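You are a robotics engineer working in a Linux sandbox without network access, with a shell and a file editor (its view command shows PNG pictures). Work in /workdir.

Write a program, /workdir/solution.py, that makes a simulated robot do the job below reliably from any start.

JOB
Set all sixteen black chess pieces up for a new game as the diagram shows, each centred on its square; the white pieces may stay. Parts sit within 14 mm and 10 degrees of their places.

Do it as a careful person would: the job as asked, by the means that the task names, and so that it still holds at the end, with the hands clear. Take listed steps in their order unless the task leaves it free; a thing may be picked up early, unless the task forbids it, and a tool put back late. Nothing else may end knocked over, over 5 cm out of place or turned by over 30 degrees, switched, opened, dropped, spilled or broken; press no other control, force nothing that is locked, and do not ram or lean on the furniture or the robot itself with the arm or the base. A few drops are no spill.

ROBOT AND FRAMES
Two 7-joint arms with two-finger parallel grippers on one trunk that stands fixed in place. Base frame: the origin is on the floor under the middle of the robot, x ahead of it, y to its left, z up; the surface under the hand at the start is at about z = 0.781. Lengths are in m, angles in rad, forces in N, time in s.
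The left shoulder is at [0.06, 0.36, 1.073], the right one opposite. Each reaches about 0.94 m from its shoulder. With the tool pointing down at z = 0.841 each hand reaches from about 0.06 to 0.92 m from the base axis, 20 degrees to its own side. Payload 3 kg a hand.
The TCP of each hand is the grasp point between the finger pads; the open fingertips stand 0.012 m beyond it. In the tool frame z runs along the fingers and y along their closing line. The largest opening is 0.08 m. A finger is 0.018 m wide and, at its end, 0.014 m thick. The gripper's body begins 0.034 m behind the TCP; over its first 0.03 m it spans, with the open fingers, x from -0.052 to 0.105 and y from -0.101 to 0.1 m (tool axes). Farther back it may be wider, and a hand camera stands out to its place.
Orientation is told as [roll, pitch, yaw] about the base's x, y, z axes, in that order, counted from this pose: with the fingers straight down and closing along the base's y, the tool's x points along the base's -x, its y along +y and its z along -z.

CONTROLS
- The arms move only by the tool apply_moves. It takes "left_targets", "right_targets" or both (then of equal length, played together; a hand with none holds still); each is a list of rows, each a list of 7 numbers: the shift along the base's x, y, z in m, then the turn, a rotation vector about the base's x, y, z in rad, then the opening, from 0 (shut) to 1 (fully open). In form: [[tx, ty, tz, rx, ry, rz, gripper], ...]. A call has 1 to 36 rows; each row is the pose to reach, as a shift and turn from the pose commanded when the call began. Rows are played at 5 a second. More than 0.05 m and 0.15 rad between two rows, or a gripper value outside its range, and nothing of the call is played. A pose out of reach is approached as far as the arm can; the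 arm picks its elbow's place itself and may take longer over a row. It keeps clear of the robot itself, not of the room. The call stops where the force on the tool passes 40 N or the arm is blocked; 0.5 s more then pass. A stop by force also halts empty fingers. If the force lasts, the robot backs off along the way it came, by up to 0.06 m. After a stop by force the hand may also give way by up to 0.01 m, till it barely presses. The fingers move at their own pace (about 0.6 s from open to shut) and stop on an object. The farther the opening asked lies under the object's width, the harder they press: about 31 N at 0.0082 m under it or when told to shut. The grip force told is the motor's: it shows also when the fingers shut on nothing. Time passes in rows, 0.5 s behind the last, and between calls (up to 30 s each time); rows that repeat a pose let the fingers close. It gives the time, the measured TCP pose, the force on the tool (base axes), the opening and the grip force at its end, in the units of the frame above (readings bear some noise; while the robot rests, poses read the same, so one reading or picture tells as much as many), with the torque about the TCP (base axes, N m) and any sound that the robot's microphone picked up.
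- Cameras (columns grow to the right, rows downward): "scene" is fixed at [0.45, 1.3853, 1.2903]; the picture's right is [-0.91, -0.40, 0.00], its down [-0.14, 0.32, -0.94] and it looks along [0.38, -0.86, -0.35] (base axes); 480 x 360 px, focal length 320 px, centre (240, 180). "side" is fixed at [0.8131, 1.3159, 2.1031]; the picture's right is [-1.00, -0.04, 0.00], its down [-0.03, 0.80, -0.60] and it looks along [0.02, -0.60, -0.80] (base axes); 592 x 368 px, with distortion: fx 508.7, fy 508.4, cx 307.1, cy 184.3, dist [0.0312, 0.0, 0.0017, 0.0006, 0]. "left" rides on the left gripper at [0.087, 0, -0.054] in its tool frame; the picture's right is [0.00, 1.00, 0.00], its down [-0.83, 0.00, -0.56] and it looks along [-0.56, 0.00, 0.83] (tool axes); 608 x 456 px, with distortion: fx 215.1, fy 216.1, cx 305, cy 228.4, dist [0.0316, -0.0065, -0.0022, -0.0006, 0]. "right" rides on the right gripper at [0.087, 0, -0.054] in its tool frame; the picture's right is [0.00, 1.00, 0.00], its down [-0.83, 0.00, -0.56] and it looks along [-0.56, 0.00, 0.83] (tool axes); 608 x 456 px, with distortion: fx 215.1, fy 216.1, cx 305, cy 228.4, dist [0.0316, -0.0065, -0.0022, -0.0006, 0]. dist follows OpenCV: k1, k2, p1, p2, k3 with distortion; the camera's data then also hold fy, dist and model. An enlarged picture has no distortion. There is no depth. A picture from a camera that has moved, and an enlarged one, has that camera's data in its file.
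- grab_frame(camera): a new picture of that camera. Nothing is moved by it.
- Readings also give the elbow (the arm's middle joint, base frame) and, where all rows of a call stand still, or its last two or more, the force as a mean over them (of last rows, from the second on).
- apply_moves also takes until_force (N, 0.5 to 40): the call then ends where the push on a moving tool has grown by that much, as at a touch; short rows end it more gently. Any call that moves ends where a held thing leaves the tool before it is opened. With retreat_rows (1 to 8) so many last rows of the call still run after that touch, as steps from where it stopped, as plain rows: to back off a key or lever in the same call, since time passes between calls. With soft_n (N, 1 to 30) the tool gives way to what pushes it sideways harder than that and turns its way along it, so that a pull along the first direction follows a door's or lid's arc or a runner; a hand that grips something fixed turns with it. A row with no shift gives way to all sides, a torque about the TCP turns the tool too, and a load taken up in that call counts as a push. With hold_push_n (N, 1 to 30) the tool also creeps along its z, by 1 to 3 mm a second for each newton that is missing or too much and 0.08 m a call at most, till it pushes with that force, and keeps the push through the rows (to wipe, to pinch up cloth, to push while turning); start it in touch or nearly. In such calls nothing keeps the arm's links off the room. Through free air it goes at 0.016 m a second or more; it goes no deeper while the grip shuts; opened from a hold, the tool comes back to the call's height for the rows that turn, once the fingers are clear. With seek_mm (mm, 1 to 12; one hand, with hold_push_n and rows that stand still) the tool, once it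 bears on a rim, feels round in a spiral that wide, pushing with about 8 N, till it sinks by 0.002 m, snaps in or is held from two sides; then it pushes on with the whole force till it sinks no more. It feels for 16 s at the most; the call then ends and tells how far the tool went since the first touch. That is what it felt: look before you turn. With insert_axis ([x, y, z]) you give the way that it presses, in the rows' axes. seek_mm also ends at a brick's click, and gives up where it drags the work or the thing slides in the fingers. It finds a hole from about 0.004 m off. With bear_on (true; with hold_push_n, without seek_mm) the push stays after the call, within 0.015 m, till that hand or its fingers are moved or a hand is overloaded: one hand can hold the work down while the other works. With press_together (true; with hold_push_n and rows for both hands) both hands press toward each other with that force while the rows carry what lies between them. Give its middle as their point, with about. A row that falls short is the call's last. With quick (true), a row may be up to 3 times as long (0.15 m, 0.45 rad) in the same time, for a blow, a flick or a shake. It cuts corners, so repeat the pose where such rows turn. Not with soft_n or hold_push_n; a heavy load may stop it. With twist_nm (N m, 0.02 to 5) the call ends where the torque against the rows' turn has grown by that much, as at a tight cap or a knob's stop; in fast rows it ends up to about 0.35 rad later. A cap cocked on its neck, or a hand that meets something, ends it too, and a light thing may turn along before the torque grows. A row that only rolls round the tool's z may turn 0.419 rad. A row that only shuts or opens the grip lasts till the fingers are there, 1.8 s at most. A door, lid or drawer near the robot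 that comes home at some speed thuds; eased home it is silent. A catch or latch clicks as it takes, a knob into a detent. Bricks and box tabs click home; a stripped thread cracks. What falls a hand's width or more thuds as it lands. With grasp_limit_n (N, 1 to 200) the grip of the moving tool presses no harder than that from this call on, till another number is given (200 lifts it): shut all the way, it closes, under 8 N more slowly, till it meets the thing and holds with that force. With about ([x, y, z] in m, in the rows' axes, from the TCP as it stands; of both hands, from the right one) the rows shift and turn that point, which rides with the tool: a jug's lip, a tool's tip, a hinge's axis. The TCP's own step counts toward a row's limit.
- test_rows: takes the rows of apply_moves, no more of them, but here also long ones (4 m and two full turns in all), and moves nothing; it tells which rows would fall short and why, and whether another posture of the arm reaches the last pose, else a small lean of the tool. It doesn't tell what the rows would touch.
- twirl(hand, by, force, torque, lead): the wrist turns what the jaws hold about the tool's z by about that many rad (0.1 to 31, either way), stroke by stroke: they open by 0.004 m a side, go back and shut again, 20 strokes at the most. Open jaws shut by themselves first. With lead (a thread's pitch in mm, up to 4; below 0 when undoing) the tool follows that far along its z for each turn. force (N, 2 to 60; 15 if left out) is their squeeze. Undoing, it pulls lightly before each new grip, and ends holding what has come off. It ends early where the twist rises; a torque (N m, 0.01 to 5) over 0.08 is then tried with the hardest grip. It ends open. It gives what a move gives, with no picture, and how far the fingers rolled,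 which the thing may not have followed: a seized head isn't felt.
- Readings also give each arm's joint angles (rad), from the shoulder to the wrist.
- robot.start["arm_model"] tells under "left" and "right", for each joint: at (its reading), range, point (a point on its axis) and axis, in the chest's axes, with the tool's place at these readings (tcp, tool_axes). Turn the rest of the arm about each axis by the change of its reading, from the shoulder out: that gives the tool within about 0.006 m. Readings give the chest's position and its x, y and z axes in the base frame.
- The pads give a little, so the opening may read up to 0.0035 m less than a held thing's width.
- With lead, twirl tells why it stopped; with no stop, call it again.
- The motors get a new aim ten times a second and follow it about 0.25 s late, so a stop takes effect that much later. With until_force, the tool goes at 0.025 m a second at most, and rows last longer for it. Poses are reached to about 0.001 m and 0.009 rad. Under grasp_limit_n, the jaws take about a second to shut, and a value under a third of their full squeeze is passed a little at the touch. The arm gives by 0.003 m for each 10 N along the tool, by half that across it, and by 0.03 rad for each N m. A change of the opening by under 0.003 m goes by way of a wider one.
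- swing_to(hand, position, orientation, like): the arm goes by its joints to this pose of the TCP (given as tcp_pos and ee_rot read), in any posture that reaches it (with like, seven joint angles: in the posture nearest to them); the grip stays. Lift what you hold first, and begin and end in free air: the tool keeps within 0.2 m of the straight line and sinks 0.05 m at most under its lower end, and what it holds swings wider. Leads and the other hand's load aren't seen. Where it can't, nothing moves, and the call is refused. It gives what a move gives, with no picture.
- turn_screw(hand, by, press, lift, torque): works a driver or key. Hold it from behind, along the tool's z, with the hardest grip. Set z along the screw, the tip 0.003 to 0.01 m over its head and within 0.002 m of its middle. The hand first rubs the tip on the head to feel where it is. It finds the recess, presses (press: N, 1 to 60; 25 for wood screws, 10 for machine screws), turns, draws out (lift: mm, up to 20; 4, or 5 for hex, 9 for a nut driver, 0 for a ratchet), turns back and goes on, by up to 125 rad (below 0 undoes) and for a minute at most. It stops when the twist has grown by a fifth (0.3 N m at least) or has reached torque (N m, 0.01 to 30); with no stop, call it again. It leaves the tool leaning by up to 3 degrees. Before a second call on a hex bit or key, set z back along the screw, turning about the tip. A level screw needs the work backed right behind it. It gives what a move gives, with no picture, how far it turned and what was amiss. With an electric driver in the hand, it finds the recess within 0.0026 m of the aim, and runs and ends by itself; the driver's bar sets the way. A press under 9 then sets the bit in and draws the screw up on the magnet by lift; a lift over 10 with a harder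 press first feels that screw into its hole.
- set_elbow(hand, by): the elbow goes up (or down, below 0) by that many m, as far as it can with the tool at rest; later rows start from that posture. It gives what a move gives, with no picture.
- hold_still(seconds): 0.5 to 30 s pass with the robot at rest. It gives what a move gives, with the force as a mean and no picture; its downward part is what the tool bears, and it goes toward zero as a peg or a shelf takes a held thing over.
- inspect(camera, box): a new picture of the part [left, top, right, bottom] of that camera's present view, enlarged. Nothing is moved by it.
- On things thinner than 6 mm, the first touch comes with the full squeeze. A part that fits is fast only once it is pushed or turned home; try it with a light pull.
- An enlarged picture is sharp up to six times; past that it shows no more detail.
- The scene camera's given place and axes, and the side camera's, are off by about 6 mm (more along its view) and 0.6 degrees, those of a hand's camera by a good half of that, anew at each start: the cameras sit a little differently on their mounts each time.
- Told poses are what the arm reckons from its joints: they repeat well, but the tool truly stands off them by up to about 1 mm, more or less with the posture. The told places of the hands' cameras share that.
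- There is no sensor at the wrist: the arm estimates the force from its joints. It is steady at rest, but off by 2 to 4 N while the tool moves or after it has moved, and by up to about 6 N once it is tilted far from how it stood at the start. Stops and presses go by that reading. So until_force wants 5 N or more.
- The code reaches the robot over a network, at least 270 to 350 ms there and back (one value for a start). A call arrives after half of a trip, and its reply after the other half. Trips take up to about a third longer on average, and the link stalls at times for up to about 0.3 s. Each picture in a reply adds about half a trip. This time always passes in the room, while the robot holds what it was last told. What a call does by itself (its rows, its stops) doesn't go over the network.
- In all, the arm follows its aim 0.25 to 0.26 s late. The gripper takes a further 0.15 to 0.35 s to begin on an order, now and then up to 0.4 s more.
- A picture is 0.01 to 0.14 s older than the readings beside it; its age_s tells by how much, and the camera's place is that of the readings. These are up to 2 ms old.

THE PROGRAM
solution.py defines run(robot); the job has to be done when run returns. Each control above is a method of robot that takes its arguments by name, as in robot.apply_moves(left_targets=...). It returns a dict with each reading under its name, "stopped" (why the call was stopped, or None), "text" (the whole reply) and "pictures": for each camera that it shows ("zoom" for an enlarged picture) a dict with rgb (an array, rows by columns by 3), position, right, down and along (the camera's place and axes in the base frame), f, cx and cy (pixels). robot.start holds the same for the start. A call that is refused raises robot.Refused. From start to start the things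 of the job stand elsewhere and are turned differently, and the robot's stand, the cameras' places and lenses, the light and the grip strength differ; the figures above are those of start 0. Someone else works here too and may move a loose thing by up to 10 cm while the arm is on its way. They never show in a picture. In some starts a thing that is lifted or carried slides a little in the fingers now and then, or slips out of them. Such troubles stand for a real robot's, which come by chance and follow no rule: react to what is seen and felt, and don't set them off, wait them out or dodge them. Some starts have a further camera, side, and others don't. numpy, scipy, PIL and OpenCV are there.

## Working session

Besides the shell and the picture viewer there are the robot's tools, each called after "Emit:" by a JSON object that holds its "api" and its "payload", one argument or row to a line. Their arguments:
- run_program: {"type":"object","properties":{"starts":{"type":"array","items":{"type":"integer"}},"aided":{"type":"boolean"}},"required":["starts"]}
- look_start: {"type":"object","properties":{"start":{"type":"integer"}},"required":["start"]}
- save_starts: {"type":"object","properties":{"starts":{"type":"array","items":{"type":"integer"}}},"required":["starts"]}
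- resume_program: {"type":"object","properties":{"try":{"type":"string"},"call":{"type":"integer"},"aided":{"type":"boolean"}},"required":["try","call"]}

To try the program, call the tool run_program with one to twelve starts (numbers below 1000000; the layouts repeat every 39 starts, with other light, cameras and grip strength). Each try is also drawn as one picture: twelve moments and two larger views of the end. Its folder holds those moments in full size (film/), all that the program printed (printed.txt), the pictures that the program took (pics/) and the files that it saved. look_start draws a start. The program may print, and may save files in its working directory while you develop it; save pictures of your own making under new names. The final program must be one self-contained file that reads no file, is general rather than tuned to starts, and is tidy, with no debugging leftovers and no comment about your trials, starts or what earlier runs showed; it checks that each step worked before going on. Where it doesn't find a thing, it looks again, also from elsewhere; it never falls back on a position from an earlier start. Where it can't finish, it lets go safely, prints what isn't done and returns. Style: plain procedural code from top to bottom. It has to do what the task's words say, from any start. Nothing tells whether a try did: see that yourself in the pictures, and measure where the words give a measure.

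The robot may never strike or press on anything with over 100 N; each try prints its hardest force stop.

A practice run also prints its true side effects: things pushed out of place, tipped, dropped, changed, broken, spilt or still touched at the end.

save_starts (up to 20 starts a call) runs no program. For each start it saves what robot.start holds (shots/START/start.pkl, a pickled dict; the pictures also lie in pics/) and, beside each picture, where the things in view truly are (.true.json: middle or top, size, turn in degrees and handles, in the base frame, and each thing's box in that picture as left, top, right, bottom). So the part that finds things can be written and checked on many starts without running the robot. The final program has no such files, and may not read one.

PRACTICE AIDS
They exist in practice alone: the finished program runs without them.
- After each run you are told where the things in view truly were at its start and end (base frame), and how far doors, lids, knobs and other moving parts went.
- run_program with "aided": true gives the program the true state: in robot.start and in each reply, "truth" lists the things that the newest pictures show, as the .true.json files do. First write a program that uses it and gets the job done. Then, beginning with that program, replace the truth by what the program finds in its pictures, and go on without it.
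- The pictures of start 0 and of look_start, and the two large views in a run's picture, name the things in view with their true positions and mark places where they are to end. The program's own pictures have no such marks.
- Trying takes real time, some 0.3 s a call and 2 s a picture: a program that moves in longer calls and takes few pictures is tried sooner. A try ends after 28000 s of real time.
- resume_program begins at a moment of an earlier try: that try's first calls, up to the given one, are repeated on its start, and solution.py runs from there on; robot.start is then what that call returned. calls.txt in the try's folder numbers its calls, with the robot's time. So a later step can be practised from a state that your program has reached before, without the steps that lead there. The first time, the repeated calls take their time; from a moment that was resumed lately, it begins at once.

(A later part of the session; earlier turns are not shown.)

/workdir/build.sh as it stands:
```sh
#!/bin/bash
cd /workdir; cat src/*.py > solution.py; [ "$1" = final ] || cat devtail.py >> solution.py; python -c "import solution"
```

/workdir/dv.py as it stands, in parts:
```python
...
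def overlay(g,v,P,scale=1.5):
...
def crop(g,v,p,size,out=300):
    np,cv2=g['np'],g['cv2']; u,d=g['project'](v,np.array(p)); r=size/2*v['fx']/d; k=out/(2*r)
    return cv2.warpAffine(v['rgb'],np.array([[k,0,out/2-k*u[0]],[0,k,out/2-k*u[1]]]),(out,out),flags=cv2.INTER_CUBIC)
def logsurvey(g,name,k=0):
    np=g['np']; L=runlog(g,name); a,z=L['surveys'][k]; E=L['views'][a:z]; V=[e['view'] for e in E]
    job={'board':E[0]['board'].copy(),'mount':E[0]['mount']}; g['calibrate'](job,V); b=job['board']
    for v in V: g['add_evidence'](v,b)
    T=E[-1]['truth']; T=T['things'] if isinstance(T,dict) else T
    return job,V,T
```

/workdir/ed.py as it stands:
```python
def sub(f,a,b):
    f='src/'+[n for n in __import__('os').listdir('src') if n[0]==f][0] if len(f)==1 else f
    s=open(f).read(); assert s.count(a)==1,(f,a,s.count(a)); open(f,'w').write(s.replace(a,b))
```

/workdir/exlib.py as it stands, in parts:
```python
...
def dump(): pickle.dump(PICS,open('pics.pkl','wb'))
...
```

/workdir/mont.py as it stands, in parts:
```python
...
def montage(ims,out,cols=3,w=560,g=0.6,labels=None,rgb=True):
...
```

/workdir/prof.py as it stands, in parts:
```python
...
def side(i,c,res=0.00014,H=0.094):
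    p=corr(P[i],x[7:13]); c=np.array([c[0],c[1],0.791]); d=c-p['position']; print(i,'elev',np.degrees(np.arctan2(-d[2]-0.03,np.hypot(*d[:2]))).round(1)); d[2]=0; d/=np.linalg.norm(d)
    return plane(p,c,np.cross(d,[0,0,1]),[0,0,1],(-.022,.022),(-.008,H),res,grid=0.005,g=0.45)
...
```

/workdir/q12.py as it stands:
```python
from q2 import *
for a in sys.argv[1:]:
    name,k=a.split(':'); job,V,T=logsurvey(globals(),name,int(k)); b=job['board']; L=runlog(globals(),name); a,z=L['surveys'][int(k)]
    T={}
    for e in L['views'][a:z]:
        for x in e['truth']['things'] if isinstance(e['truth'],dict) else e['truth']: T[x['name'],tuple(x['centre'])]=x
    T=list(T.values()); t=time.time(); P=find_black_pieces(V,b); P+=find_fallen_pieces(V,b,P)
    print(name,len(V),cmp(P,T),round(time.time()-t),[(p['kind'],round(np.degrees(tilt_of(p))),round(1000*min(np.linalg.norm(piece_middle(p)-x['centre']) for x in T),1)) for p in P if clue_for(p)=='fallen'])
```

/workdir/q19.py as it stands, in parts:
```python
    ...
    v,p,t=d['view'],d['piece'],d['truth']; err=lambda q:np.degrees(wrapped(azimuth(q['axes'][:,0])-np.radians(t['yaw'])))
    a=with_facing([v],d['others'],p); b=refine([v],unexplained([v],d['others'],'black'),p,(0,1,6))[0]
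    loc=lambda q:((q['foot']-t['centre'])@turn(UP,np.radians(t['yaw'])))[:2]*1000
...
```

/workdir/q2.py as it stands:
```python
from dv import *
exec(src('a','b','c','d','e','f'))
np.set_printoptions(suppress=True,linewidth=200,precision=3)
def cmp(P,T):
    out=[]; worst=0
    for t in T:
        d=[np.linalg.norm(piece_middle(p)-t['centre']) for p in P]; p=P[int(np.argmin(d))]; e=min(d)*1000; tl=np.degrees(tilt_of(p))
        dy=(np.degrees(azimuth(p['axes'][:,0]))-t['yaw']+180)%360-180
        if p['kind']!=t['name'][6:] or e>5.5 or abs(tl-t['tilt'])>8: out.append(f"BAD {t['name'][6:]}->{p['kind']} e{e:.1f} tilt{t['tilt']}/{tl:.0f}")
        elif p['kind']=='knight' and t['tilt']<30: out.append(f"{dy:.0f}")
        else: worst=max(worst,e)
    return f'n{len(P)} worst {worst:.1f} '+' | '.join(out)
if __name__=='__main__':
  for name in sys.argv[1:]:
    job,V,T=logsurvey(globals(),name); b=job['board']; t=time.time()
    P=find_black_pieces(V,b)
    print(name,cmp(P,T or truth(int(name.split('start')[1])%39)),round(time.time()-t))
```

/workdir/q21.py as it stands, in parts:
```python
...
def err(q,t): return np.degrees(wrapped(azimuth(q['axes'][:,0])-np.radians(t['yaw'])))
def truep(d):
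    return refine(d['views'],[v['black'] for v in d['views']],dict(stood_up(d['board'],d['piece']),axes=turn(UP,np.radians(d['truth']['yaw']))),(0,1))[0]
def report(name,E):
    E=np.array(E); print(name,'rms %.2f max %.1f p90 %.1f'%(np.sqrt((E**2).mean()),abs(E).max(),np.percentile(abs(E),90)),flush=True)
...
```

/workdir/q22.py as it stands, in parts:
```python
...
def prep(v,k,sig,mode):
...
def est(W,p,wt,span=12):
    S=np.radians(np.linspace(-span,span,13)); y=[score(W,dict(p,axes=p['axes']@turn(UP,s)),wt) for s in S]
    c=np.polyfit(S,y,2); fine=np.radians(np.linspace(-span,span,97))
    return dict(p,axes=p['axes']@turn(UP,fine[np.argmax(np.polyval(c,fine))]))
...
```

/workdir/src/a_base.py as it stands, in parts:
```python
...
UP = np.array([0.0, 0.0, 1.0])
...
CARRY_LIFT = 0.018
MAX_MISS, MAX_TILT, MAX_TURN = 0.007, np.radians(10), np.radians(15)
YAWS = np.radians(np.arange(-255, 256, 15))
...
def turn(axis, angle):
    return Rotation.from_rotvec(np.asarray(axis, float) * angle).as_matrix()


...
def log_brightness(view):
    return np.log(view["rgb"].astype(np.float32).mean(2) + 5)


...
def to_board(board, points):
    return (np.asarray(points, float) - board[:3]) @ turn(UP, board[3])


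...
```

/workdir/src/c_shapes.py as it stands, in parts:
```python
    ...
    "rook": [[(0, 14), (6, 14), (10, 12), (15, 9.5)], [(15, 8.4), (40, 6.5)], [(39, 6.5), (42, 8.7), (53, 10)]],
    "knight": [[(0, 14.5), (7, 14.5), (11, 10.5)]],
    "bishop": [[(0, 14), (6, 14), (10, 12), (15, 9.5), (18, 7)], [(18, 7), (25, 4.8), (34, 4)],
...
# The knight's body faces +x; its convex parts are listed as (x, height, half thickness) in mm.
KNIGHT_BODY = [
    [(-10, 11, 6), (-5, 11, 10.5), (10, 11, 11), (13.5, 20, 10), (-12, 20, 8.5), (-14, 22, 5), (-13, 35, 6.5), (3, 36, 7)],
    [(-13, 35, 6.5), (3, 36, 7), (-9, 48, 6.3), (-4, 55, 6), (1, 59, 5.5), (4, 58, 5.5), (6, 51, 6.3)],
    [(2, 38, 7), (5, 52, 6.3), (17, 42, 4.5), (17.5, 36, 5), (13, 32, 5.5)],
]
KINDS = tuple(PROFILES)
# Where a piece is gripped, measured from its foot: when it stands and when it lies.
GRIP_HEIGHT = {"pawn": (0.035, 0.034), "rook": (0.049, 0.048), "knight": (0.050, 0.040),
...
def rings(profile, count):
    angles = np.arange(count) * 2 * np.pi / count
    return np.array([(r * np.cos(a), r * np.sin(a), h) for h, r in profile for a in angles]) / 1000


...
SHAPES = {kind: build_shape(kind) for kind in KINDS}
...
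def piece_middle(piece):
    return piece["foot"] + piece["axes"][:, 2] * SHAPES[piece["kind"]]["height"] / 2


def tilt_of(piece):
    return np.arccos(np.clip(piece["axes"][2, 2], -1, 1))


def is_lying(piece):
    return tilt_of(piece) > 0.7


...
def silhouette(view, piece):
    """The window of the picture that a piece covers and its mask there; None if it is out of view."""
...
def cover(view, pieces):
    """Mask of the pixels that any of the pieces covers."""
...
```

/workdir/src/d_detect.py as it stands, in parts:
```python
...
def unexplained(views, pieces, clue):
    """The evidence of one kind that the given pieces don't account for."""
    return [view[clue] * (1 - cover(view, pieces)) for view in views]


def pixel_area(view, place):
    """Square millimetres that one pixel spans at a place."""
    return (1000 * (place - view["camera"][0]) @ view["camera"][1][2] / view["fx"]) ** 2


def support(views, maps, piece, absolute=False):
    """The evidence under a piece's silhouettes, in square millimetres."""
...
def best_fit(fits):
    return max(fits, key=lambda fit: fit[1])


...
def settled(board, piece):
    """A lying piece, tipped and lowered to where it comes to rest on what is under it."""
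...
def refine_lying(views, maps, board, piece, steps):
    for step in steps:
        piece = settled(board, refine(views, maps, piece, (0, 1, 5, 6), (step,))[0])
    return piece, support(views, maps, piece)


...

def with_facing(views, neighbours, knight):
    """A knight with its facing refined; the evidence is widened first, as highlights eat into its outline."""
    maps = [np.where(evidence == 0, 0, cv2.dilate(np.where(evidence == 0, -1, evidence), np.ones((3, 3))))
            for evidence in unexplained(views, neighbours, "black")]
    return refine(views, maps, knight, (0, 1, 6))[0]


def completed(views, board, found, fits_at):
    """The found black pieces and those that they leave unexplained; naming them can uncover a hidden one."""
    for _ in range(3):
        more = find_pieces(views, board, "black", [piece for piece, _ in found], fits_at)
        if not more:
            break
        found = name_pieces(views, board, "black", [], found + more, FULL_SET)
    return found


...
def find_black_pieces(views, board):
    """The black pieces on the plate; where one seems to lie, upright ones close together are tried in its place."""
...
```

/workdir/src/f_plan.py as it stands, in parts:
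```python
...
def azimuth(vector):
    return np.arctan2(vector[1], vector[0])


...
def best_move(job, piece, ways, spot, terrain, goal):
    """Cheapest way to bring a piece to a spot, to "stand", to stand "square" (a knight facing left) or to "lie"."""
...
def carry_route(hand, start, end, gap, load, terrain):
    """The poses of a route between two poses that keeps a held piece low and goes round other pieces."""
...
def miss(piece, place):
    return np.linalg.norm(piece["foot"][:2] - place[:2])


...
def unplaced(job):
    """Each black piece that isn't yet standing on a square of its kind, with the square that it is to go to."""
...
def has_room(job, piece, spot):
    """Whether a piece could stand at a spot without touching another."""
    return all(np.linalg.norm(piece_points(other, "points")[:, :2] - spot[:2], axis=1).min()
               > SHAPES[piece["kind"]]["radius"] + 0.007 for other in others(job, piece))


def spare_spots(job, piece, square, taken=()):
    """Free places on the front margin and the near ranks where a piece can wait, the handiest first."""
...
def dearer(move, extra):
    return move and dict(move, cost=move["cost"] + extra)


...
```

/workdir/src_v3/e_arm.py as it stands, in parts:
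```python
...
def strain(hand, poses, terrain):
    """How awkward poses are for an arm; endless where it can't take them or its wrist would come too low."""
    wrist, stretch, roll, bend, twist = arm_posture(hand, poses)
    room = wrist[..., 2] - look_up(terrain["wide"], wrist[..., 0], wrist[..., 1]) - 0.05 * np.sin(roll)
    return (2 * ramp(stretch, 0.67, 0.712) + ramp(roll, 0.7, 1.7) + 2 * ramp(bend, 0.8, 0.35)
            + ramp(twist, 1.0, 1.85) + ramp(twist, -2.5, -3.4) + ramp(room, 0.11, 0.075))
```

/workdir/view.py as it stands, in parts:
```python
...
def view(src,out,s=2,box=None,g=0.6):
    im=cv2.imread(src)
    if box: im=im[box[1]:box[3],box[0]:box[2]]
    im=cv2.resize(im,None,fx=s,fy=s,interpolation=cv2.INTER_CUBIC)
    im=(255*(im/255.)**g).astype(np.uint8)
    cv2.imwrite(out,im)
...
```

```bash
cd /workdir; cat > q23.py <<'E'
from q22 import *
import q21
G=q21.__dict__
base=[[0,14.5],[7,14.5],[11,10.5]]
body=[[list(x) for x in part] for part in KNIGHT_BODY]
body[1]+= [[-11.5,42,6.4],[-7,52,6.2]]; body[2]+=[[11,47,5.5]]; body[0]+=[[-3,30,8.5]]
def setshape():
    parts=[rings(base,14)]+[np.array([(x,s*t,h) for x,h,t in b for s in (1,-1)])/1000 for b in body]
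    SHAPES['knight'].update(points=np.vstack(parts),splits=np.cumsum([len(p) for p in parts])[:-1])
setshape()
I=[]
for d in D:
    p=truep(d)
    for v in d['views']:
        if pixel_area(v,p['foot'])<1.3: I.append([prep(v,3,1,'lin'),p,d])
print(len(I))
def align():
    for it in I:
        w,p,_=it; sh=silhouette(w,p)
        if not sh: continue
        (a,b),m=sh; r=cv2.matchTemplate(w['img'][a.start:a.stop+12,b.start:b.stop+12],m.astype(np.float32),cv2.TM_CCORR); j,i=np.unravel_index(r.argmax(),r.shape); w['cx']+=i-6; w['cy']+=j-6
def total():
    setshape(); s=0
    for w,p,_ in I:
        sh=silhouette(w,p)
        if sh: s+=float(np.vdot(w['free'][sh[0]],sh[1]))
    return s
slots=[(r,i) for r in base for i in (0,1)][1:]+[(r,i) for b in body for r in b for i in range(3)]
for step in (1,1,1,1,.5,.5,.5,.5,.5):
    align(); best=total()
    for r,i in slots:
        for sg in (1,-1):
            r[i]+=sg*step; t=total()
            if t>best*1.00005: best=t; break
            r[i]-=sg*step
    setshape(); print(step,best,base,body,flush=True)
    pickle.dump((base,body),open('kshape.pkl','wb'))
for k,sig,mode,wt in [(2,1,'ev',0),(2,1.5,'lin',0),(3,1,'lin',0)]:
    E=[err(est([prep(v,k,sig,mode) for v in d['views']],d['piece'],wt),d['truth']) for d in D]; report(str((k,sig,mode,wt,np.round(np.mean(E),1))),E)
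report('with_facing',[err(with_facing(d['views'],[],d['piece']),d['truth']) for d in D])
E
time python q23.py | tail -6
```

```text
0.5 90849.93167114258 [[0, 14.5], [4.5, 14.5], [12.0, 11.5]] [[[-9.5, 11.0, 6.5], [-3.5, 17.0, 11.0], [12.0, 14.5, 11.5], [12.5, 19.0, 11.0], [-12.0, 15.5, 8.5], [-13.5, 25.0, 6.0], [-12.0, 33.0, 5.5], [1.0, 35.0, 6.0], [-4.0, 29.0, 7.5]], [[-13.5, 30.0, 4.5], [6.5, 35.0, 7.0], [-7.0, 48.0, 5.3], [-4.0, 55.0, 6.0], [2.5, 58.5, 6.0], [4.0, 58.0, 5.5], [5.0, 50.0, 5.3], [-12.0, 39.0, 4.9], [-7.0, 52.0, 5.2]], [[1.0, 38.0, 7.5], [5.0, 51.5, 6.3], [16.0, 42.0, 3.5], [17.5, 37.0, 5.0], [14.0, 33.0, 5.5], [10.0, 46.0, 5.5]]]
0.5 91027.17672729492 [[0, 14.5], [4.5, 14.5], [12.0, 11.5]] [[[-9.5, 11.0, 6.5], [-3.5, 17.0, 11.0], [12.5, 15.0, 11.5], [12.5, 19.0, 11.0], [-12.0, 15.5, 8.5], [-13.5, 25.0, 6.0], [-12.0, 33.0, 5.5], [1.0, 35.0, 6.0], [-4.0, 29.0, 7.5]], [[-13.5, 30.0, 4.5], [6.5, 35.0, 7.0], [-7.0, 48.0, 5.3], [-4.0, 55.0, 6.0], [2.5, 58.5, 6.0], [4.0, 58.0, 5.5], [5.0, 50.0, 5.3], [-12.0, 39.0, 4.9], [-7.0, 52.0, 5.2]], [[1.0, 38.0, 7.5], [5.0, 51.5, 6.3], [16.0, 42.0, 3.5], [17.5, 37.0, 5.0], [14.0, 33.0, 5.5], [10.0, 46.0, 5.5]]]
(2, 1, 'ev', 0, np.float64(-1.3)) rms 3.14 max 7.3 p90 5.0
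(2, 1.5, 'lin', 0, np.float64(-0.4)) rms 1.61 max 5.0 p90 2.4
(3, 1, 'lin', 0, np.float64(-0.4)) rms 1.44 max 4.3 p90 2.3
with_facing rms 4.22 max 9.8 p90 6.9
real	1m49.229s
user	1m48.649s
sys	0m0.738s
```

```bash
cd /workdir; cp -r src src_v4; cat > e6.py <<'E'
from ed import sub
import re
s=open('src/c_shapes.py').read()
a=s.index('KNIGHT_BODY = ['); z=s.index('KINDS = tuple')
s=s[:a]+'''KNIGHT_BODY = [
    [(-9.5, 11, 6.5), (-3.5, 17, 11), (12.5, 15, 11.5), (12.5, 19, 11), (-12, 15.5, 8.5), (-13.5, 25, 6),
     (-12, 33, 5.5), (1, 35, 6), (-4, 29, 7.5)],
    [(-13.5, 30, 4.5), (6.5, 35, 7), (-12, 39, 5), (-7, 52, 5.2), (-4, 55, 6), (2.5, 58.5, 6), (4, 58, 5.5)],
    [(1, 38, 7.5), (5, 51.5, 6.3), (10, 46, 5.5), (16, 42, 3.5), (17.5, 37, 5), (14, 33, 5.5)],
]
'''+s[z:]
s=s.replace('"knight": [[(0, 14.5), (7, 14.5), (11, 10.5)]]','"knight": [[(0, 14.5), (5, 14.5), (12, 11.5)]]')
open('src/c_shapes.py','w').write(s)
s=open('src/d_detect.py').read()
a=s.index('def with_facing'); z=s.index('def completed')
s=s[:a]+'''def outline_scores(view, neighbours, poses, zoom=3, play=6):
    """How well the outline of each pose lies on the picture's edges, when it may shift by a few fine pixels."""
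    known = cv2.erode((unexplained([view], neighbours, "black")[0] != 0).astype(np.uint8), np.ones((3, 3)))
    brightness = np.exp(log_brightness(view))
    edges = cv2.Laplacian(cv2.GaussianBlur(brightness / np.median(brightness), (0, 0), 1.0), cv2.CV_32F) * known
    edges = cv2.resize(edges, None, fx=zoom, fy=zoom)
    fine = dict(view, free=edges, fx=view["fx"] * zoom, fy=view["fy"] * zoom,
                cx=(view["cx"] + 0.5) * zoom - 0.5, cy=(view["cy"] + 0.5) * zoom - 0.5)
    edges = np.pad(edges, play)
    scores = np.zeros(len(poses))
    for index, shown in enumerate(silhouette(fine, pose) for pose in poses):
        if shown:
            patch = edges[tuple(slice(side.start, side.stop + 2 * play) for side in shown[0])]
            scores[index] = cv2.matchTemplate(patch, shown[1].astype(np.float32), cv2.TM_CCORR).max()
    return scores


def with_facing(views, neighbours, knight):
    """A knight with its facing refined on the edges in the pictures."""
    spins = np.radians(np.linspace(-12, 12, 13))
    for _ in range(2):
        poses = [dict(knight, axes=knight["axes"] @ turn(UP, spin)) for spin in spins]
        curve = np.polyfit(spins, sum(outline_scores(view, neighbours, poses) for view in views), 2)
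        fine = np.linspace(spins[0], spins[-1], 97)
        knight = dict(knight, axes=knight["axes"] @ turn(UP, fine[np.argmax(np.polyval(curve, fine))]))
    return knight


'''+s[z:]
open('src/d_detect.py','w').write(s)
E
python e6.py; ./build.sh; cat > q24.py <<'E'
from q21 import *
for off in (0,10,-10):
  t=time.time(); E=[err(with_facing(d['views'],[],dict(d['piece'],axes=d['piece']['axes']@turn(UP,np.radians(off)))),d['truth']) for d in D]; report(f'{off} {np.mean(E):.1f} {time.time()-t:.0f}s',E)
E
python q24.py & python q12.py 014_start27:1 014_start27:2 015_start14:0 015_start33:0 015_start34:0 015_start35:0 015_start32:1 012_start12:2 012_start12:3; wait
```

```text
0 -0.3 31s rms 1.58 max 4.5 p90 2.6
10 -0.4 26s rms 1.51 max 4.3 p90 2.5
-10 -0.2 31s rms 1.47 max 4.3 p90 2.3
014_start27 16 n16 worst 1.7 -1 | -1 32 []
014_start27 16 n16 worst 1.8 -1 | -0 31 []
015_start14 8 n16 worst 3.8 1 | -0 33 []
015_start33 8 n16 worst 3.6 -2 | -2 17 []
015_start34 8 n16 worst 2.3 0 | -4 15 []
015_start35 8 n16 worst 2.9 -0 | -2 13 []
015_start32 8 n16 worst 3.1 -1 | 1 16 []
012_start12 8 n16 worst 1.9 -0 | BAD knight->knight e10.6 tilt84/99 28 []
012_start12 8 n16 worst 1.8 -1 | BAD knight->knight e9.9 tilt84/99 27 []
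```

```bash
cd /workdir; sed -i 's/MAX_MISS, MAX_TILT, MAX_TURN = 0.007, np.radians(10), np.radians(15)/MAX_MISS, MAX_TILT, MAX_TURN = 0.007, np.radians(10), np.radians(7)/' src/a_base.py; cat > q25.py <<'E'
from q2 import *
name,k=sys.argv[1].split(':'); job,V,T=logsurvey(globals(),name,int(k)); b=job['board']
def pc(p): return f"{p['kind']} {(to_board(b,p['foot'])*1000).round(1)} tilt {np.degrees(tilt_of(p)):.0f} az {np.degrees(azimuth(p['axes'][:,2])):.0f} face z {p['axes'][2,0]:.2f}"
P=find_black_pieces(V,b); p=[p for p in P if is_lying(p)][0]; M=unexplained(V,[o for o in P if o is not p],'black')
t=min(T,key=lambda x:np.linalg.norm(piece_middle(p)-x['centre'])); print(t,pc(p),support(V,M,p))
for s in range(0,360,45):
    q,g=refine_lying(V,M,b,dict(p,axes=p['axes']@turn(UP,np.radians(s))),(0.005,0.0025,0.0015,0.0007)); print(s,pc(q),round(g))
montage([crop(globals(),dict(v,rgb=overlay(globals(),v,[p],1)),t['centre'],0.13) for v in V],'m.png',cols=4,w=300,g=1)
E
python q25.py 012_start12:2
```

```text
{'name': 'black knight', 'centre': [0.706, 0.003, 0.806], 'size': [0.032, 0.029, 0.059], 'yaw': 8.0, 'tilt': 84, 'foot_top_z': [0.787, 0.825]} knight [-74.6   7.7  15.1] tilt 99 az -170 face z 0.06 8086.972036782603
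0 knight [-74.6   7.7  15.1] tilt 99 az -170 face z 0.00 8088
45 knight [-74.4   6.6  15. ] tilt 99 az -173 face z 0.10 8091
90 knight [-74.6   7.7  15.1] tilt 99 az -170 face z 0.03 8104
135 knight [-73.8   3.9  15.3] tilt 105 az 179 face z 0.05 7968
180 knight [-74.3   3.7  15. ] tilt 104 az -180 face z 0.33 8003
225 knight [-72.9   5.1  15.1] tilt 104 az -178 face z 0.33 8070
270 knight [-73.6   3.9  14.8] tilt 104 az 179 face z 0.25 8041
315 knight [-74.6   7.7  15.1] tilt 99 az -170 face z 0.01 8100
```

View /workdir/m.png

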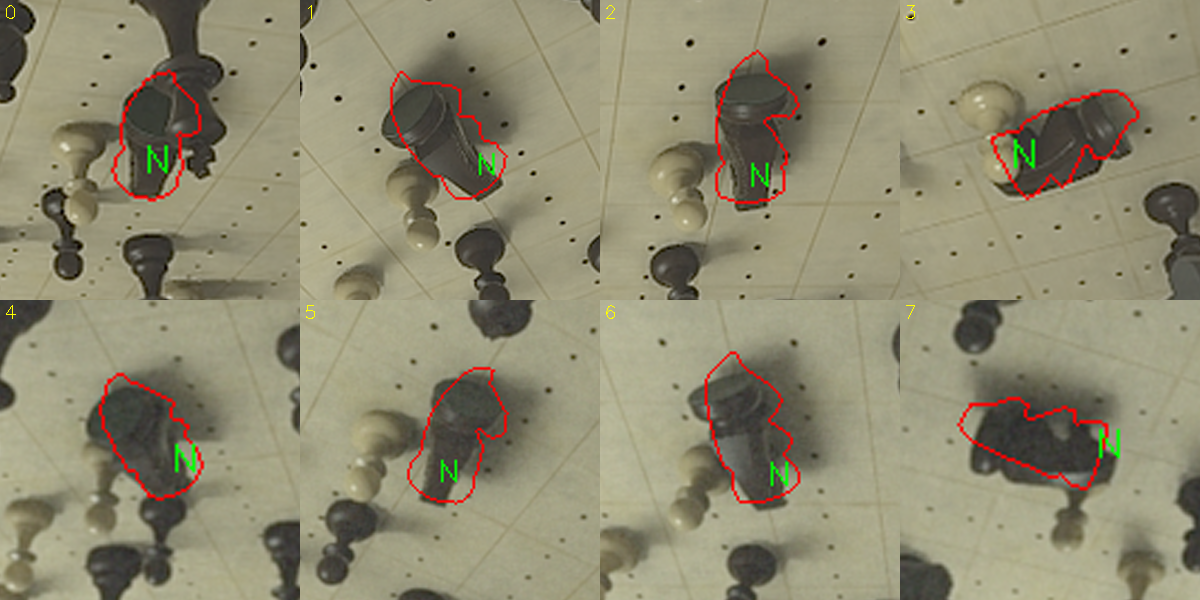

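```bash
cd /workdir; cat > e7.py <<'E'
from ed import sub
sub('d','''        return best_fit(refine_lying(views, maps, board, facing, (0.0025, 0.0015, 0.0007)) for facing in facings)
''','''        starts = [settled(board, start) for facing in facings for start in (facing, end_for_end(facing))]
        rough = best_fit(refine_lying(views, maps, board, start, (0.005, 0.0025)) for start in starts)[0]
        return refine_lying(views, maps, board, rough, (0.0025, 0.0015, 0.0007))
''')
sub('d','''def polished(''','''def end_for_end(piece):
    middle, half_turn = piece_middle(piece), turn(UP, np.pi)
    return dict(piece, foot=middle + half_turn @ (piece["foot"] - middle), axes=half_turn @ piece["axes"])


def polished(''')
E
python e7.py; ./build.sh; python q12.py 012_start12:1 012_start12:2 012_start12:3 012_start12:4 012_start14:1 012_start15:1 012_start17:1 > o1.txt & python q12.py 014_start18:0 014_start4:0 014_start3:0 014_start20:0 014_start21:0 015_start14:0 015_start33:0 015_start32:0 015_start36:0; wait; cat o1.txt
```

```text
014_start18 8 n16 worst 2.5 1 | -3 38 []
014_start4 8 n16 worst 1.7 1 | -3 25 []
014_start3 8 n16 worst 2.4 -0 | -2 37 []
014_start20 8 n16 worst 4.2 -0 | -1 49 []
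014_start21 8 n16 worst 1.8 1 | -0 36 []
015_start14 8 n16 worst 3.8 1 | -0 42 []
015_start33 8 n16 worst 3.6 -2 | -2 17 []
015_start32 8 n16 worst 2.5 -1 | -2 38 []
015_start36 8 n16 worst 1.4 -1 | -0 34 []
012_start12 16 n16 worst 1.7 1 | 1 | BAD pawn->pawn e7.4 tilt99/100 21 [('pawn', 100, np.float64(7.4))]
012_start12 8 n16 worst 2.3 -0 24 []
012_start12 8 n16 worst 2.4 -1 31 []
012_start12 8 n16 worst 2.9 -1 33 []
012_start14 16 n16 worst 4.4 1 | -1 55 [('pawn', 0, np.float64(1.7)), ('pawn', 100, np.float64(1.9))]
012_start15 16 n16 worst 1.7 2 | -1 | BAD rook->rook e10.5 tilt95/95 27 [('rook', 95, np.float64(10.5))]
012_start17 16 n16 worst 2.0 -0 | -1 | BAD pawn->pawn e5.9 tilt0/0 64 [('pawn', 0, np.float64(5.9))]
```

```bash
cd /workdir; awk 'length>120 {print FILENAME": "FNR": "length": "$0}' src/*.py; python -m pyflakes solution.py 2>&1 | head; python -m pycodestyle --version
```

```text
src/d_detect.py: 319: 122:     return sum(np.vdot(view["black"] * view["pixel areas"], cover(view, [piece for piece, _ in found])) for view in views)
src/f_plan.py: 27: 121:     """Height maps of the ground with some pieces, grown by each of the margins, and a widely grown one for the wrist."""
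src/f_plan.py: 234: 123:     costs = 40 * (heights - max(start[2], end[2])) + 4 * lengths + np.minimum(strain(hand, routes, terrain), 40).max(1) / 2
src/f_plan.py: 252: 124:     return miss(piece, square) < MAX_MISS and tilt_of(piece) < MAX_TILT and (piece["kind"] != "knight" or facing < MAX_TURN)
src/f_plan.py: 335: 121:         goals = [(place, "square") for other, place in unplaced(job) if other is blocker and has_room(job, other, place)]
src/f_plan.py: 357: 123:         moves.append(dearer(move, carry_route(move["hand"], move["take"], move["put"], move["opening"], load, terrain)[1]))
src/f_plan.py: 367: 121:         moves = (best_move(job, piece, ways, spot, terrain, "stand") for spot in spare_spots(job, piece, square, wanted))
python3.13: No module named pyflakes
python3.13: No module named pycodestyle
```

```bash
cd /workdir; cat > e8.py <<'E'
from ed import sub
sub('d','''    return sum(np.vdot(view["black"] * view["pixel areas"], cover(view, [piece for piece, _ in found])) for view in views)
''','''    pieces = [piece for piece, _ in found]
    return sum(np.vdot(view["black"] * view["pixel areas"], cover(view, pieces)) for view in views)
''')
sub('f','grown by each of the margins, and a widely grown one for the wrist."""','grown by each of the margins, and a wide one for the wrist."""')
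sub('f','''    costs = 40 * (heights - max(start[2], end[2])) + 4 * lengths + np.minimum(strain(hand, routes, terrain), 40).max(1) / 2
''','''    strains = np.minimum(strain(hand, routes, terrain), 40).max(1)
    costs = 40 * (heights - max(start[2], end[2])) + 4 * lengths + strains / 2
''')
sub('f','''    return miss(piece, square) < MAX_MISS and tilt_of(piece) < MAX_TILT and (piece["kind"] != "knight" or facing < MAX_TURN)
''','''    return (miss(piece, square) < MAX_MISS and tilt_of(piece) < MAX_TILT
            and (piece["kind"] != "knight" or facing < MAX_TURN))
''')
sub('f','''        goals = [(place, "square") for other, place in unplaced(job) if other is blocker and has_room(job, other, place)]
''','''        goals = [(place, "square") for other, place in unplaced(job)
                 if other is blocker and has_room(job, other, place)]
''')
sub('f','''        moves.append(dearer(move, carry_route(move["hand"], move["take"], move["put"], move["opening"], load, terrain)[1]))
''','''        _, effort = carry_route(move["hand"], move["take"], move["put"], move["opening"], load, terrain)
        moves.append(dearer(move, effort))
''')
sub('f','''        moves = (best_move(job, piece, ways, spot, terrain, "stand") for spot in spare_spots(job, piece, square, wanted))
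''','''        spots = spare_spots(job, piece, square, wanted)
        moves = (best_move(job, piece, ways, spot, terrain, "stand") for spot in spots)
''')
E
python e8.py; ./build.sh; cat > unused.py <<'E'
import ast,re,glob
s=''.join(open(f).read() for f in sorted(glob.glob('src/*.py'))); t=ast.parse(s)
names=[n.name for n in t.body if isinstance(n,ast.FunctionDef)]+[x.id for n in t.body if isinstance(n,ast.Assign) for x in ast.walk(n.targets[0]) if isinstance(x,ast.Name)]
print([n for n in names if len(re.findall(r'\b'+n+r'\b',s))<2],[n for n in set(names) if names.count(n)>1])
E
python unused.py
```

```text
['run'] []
```

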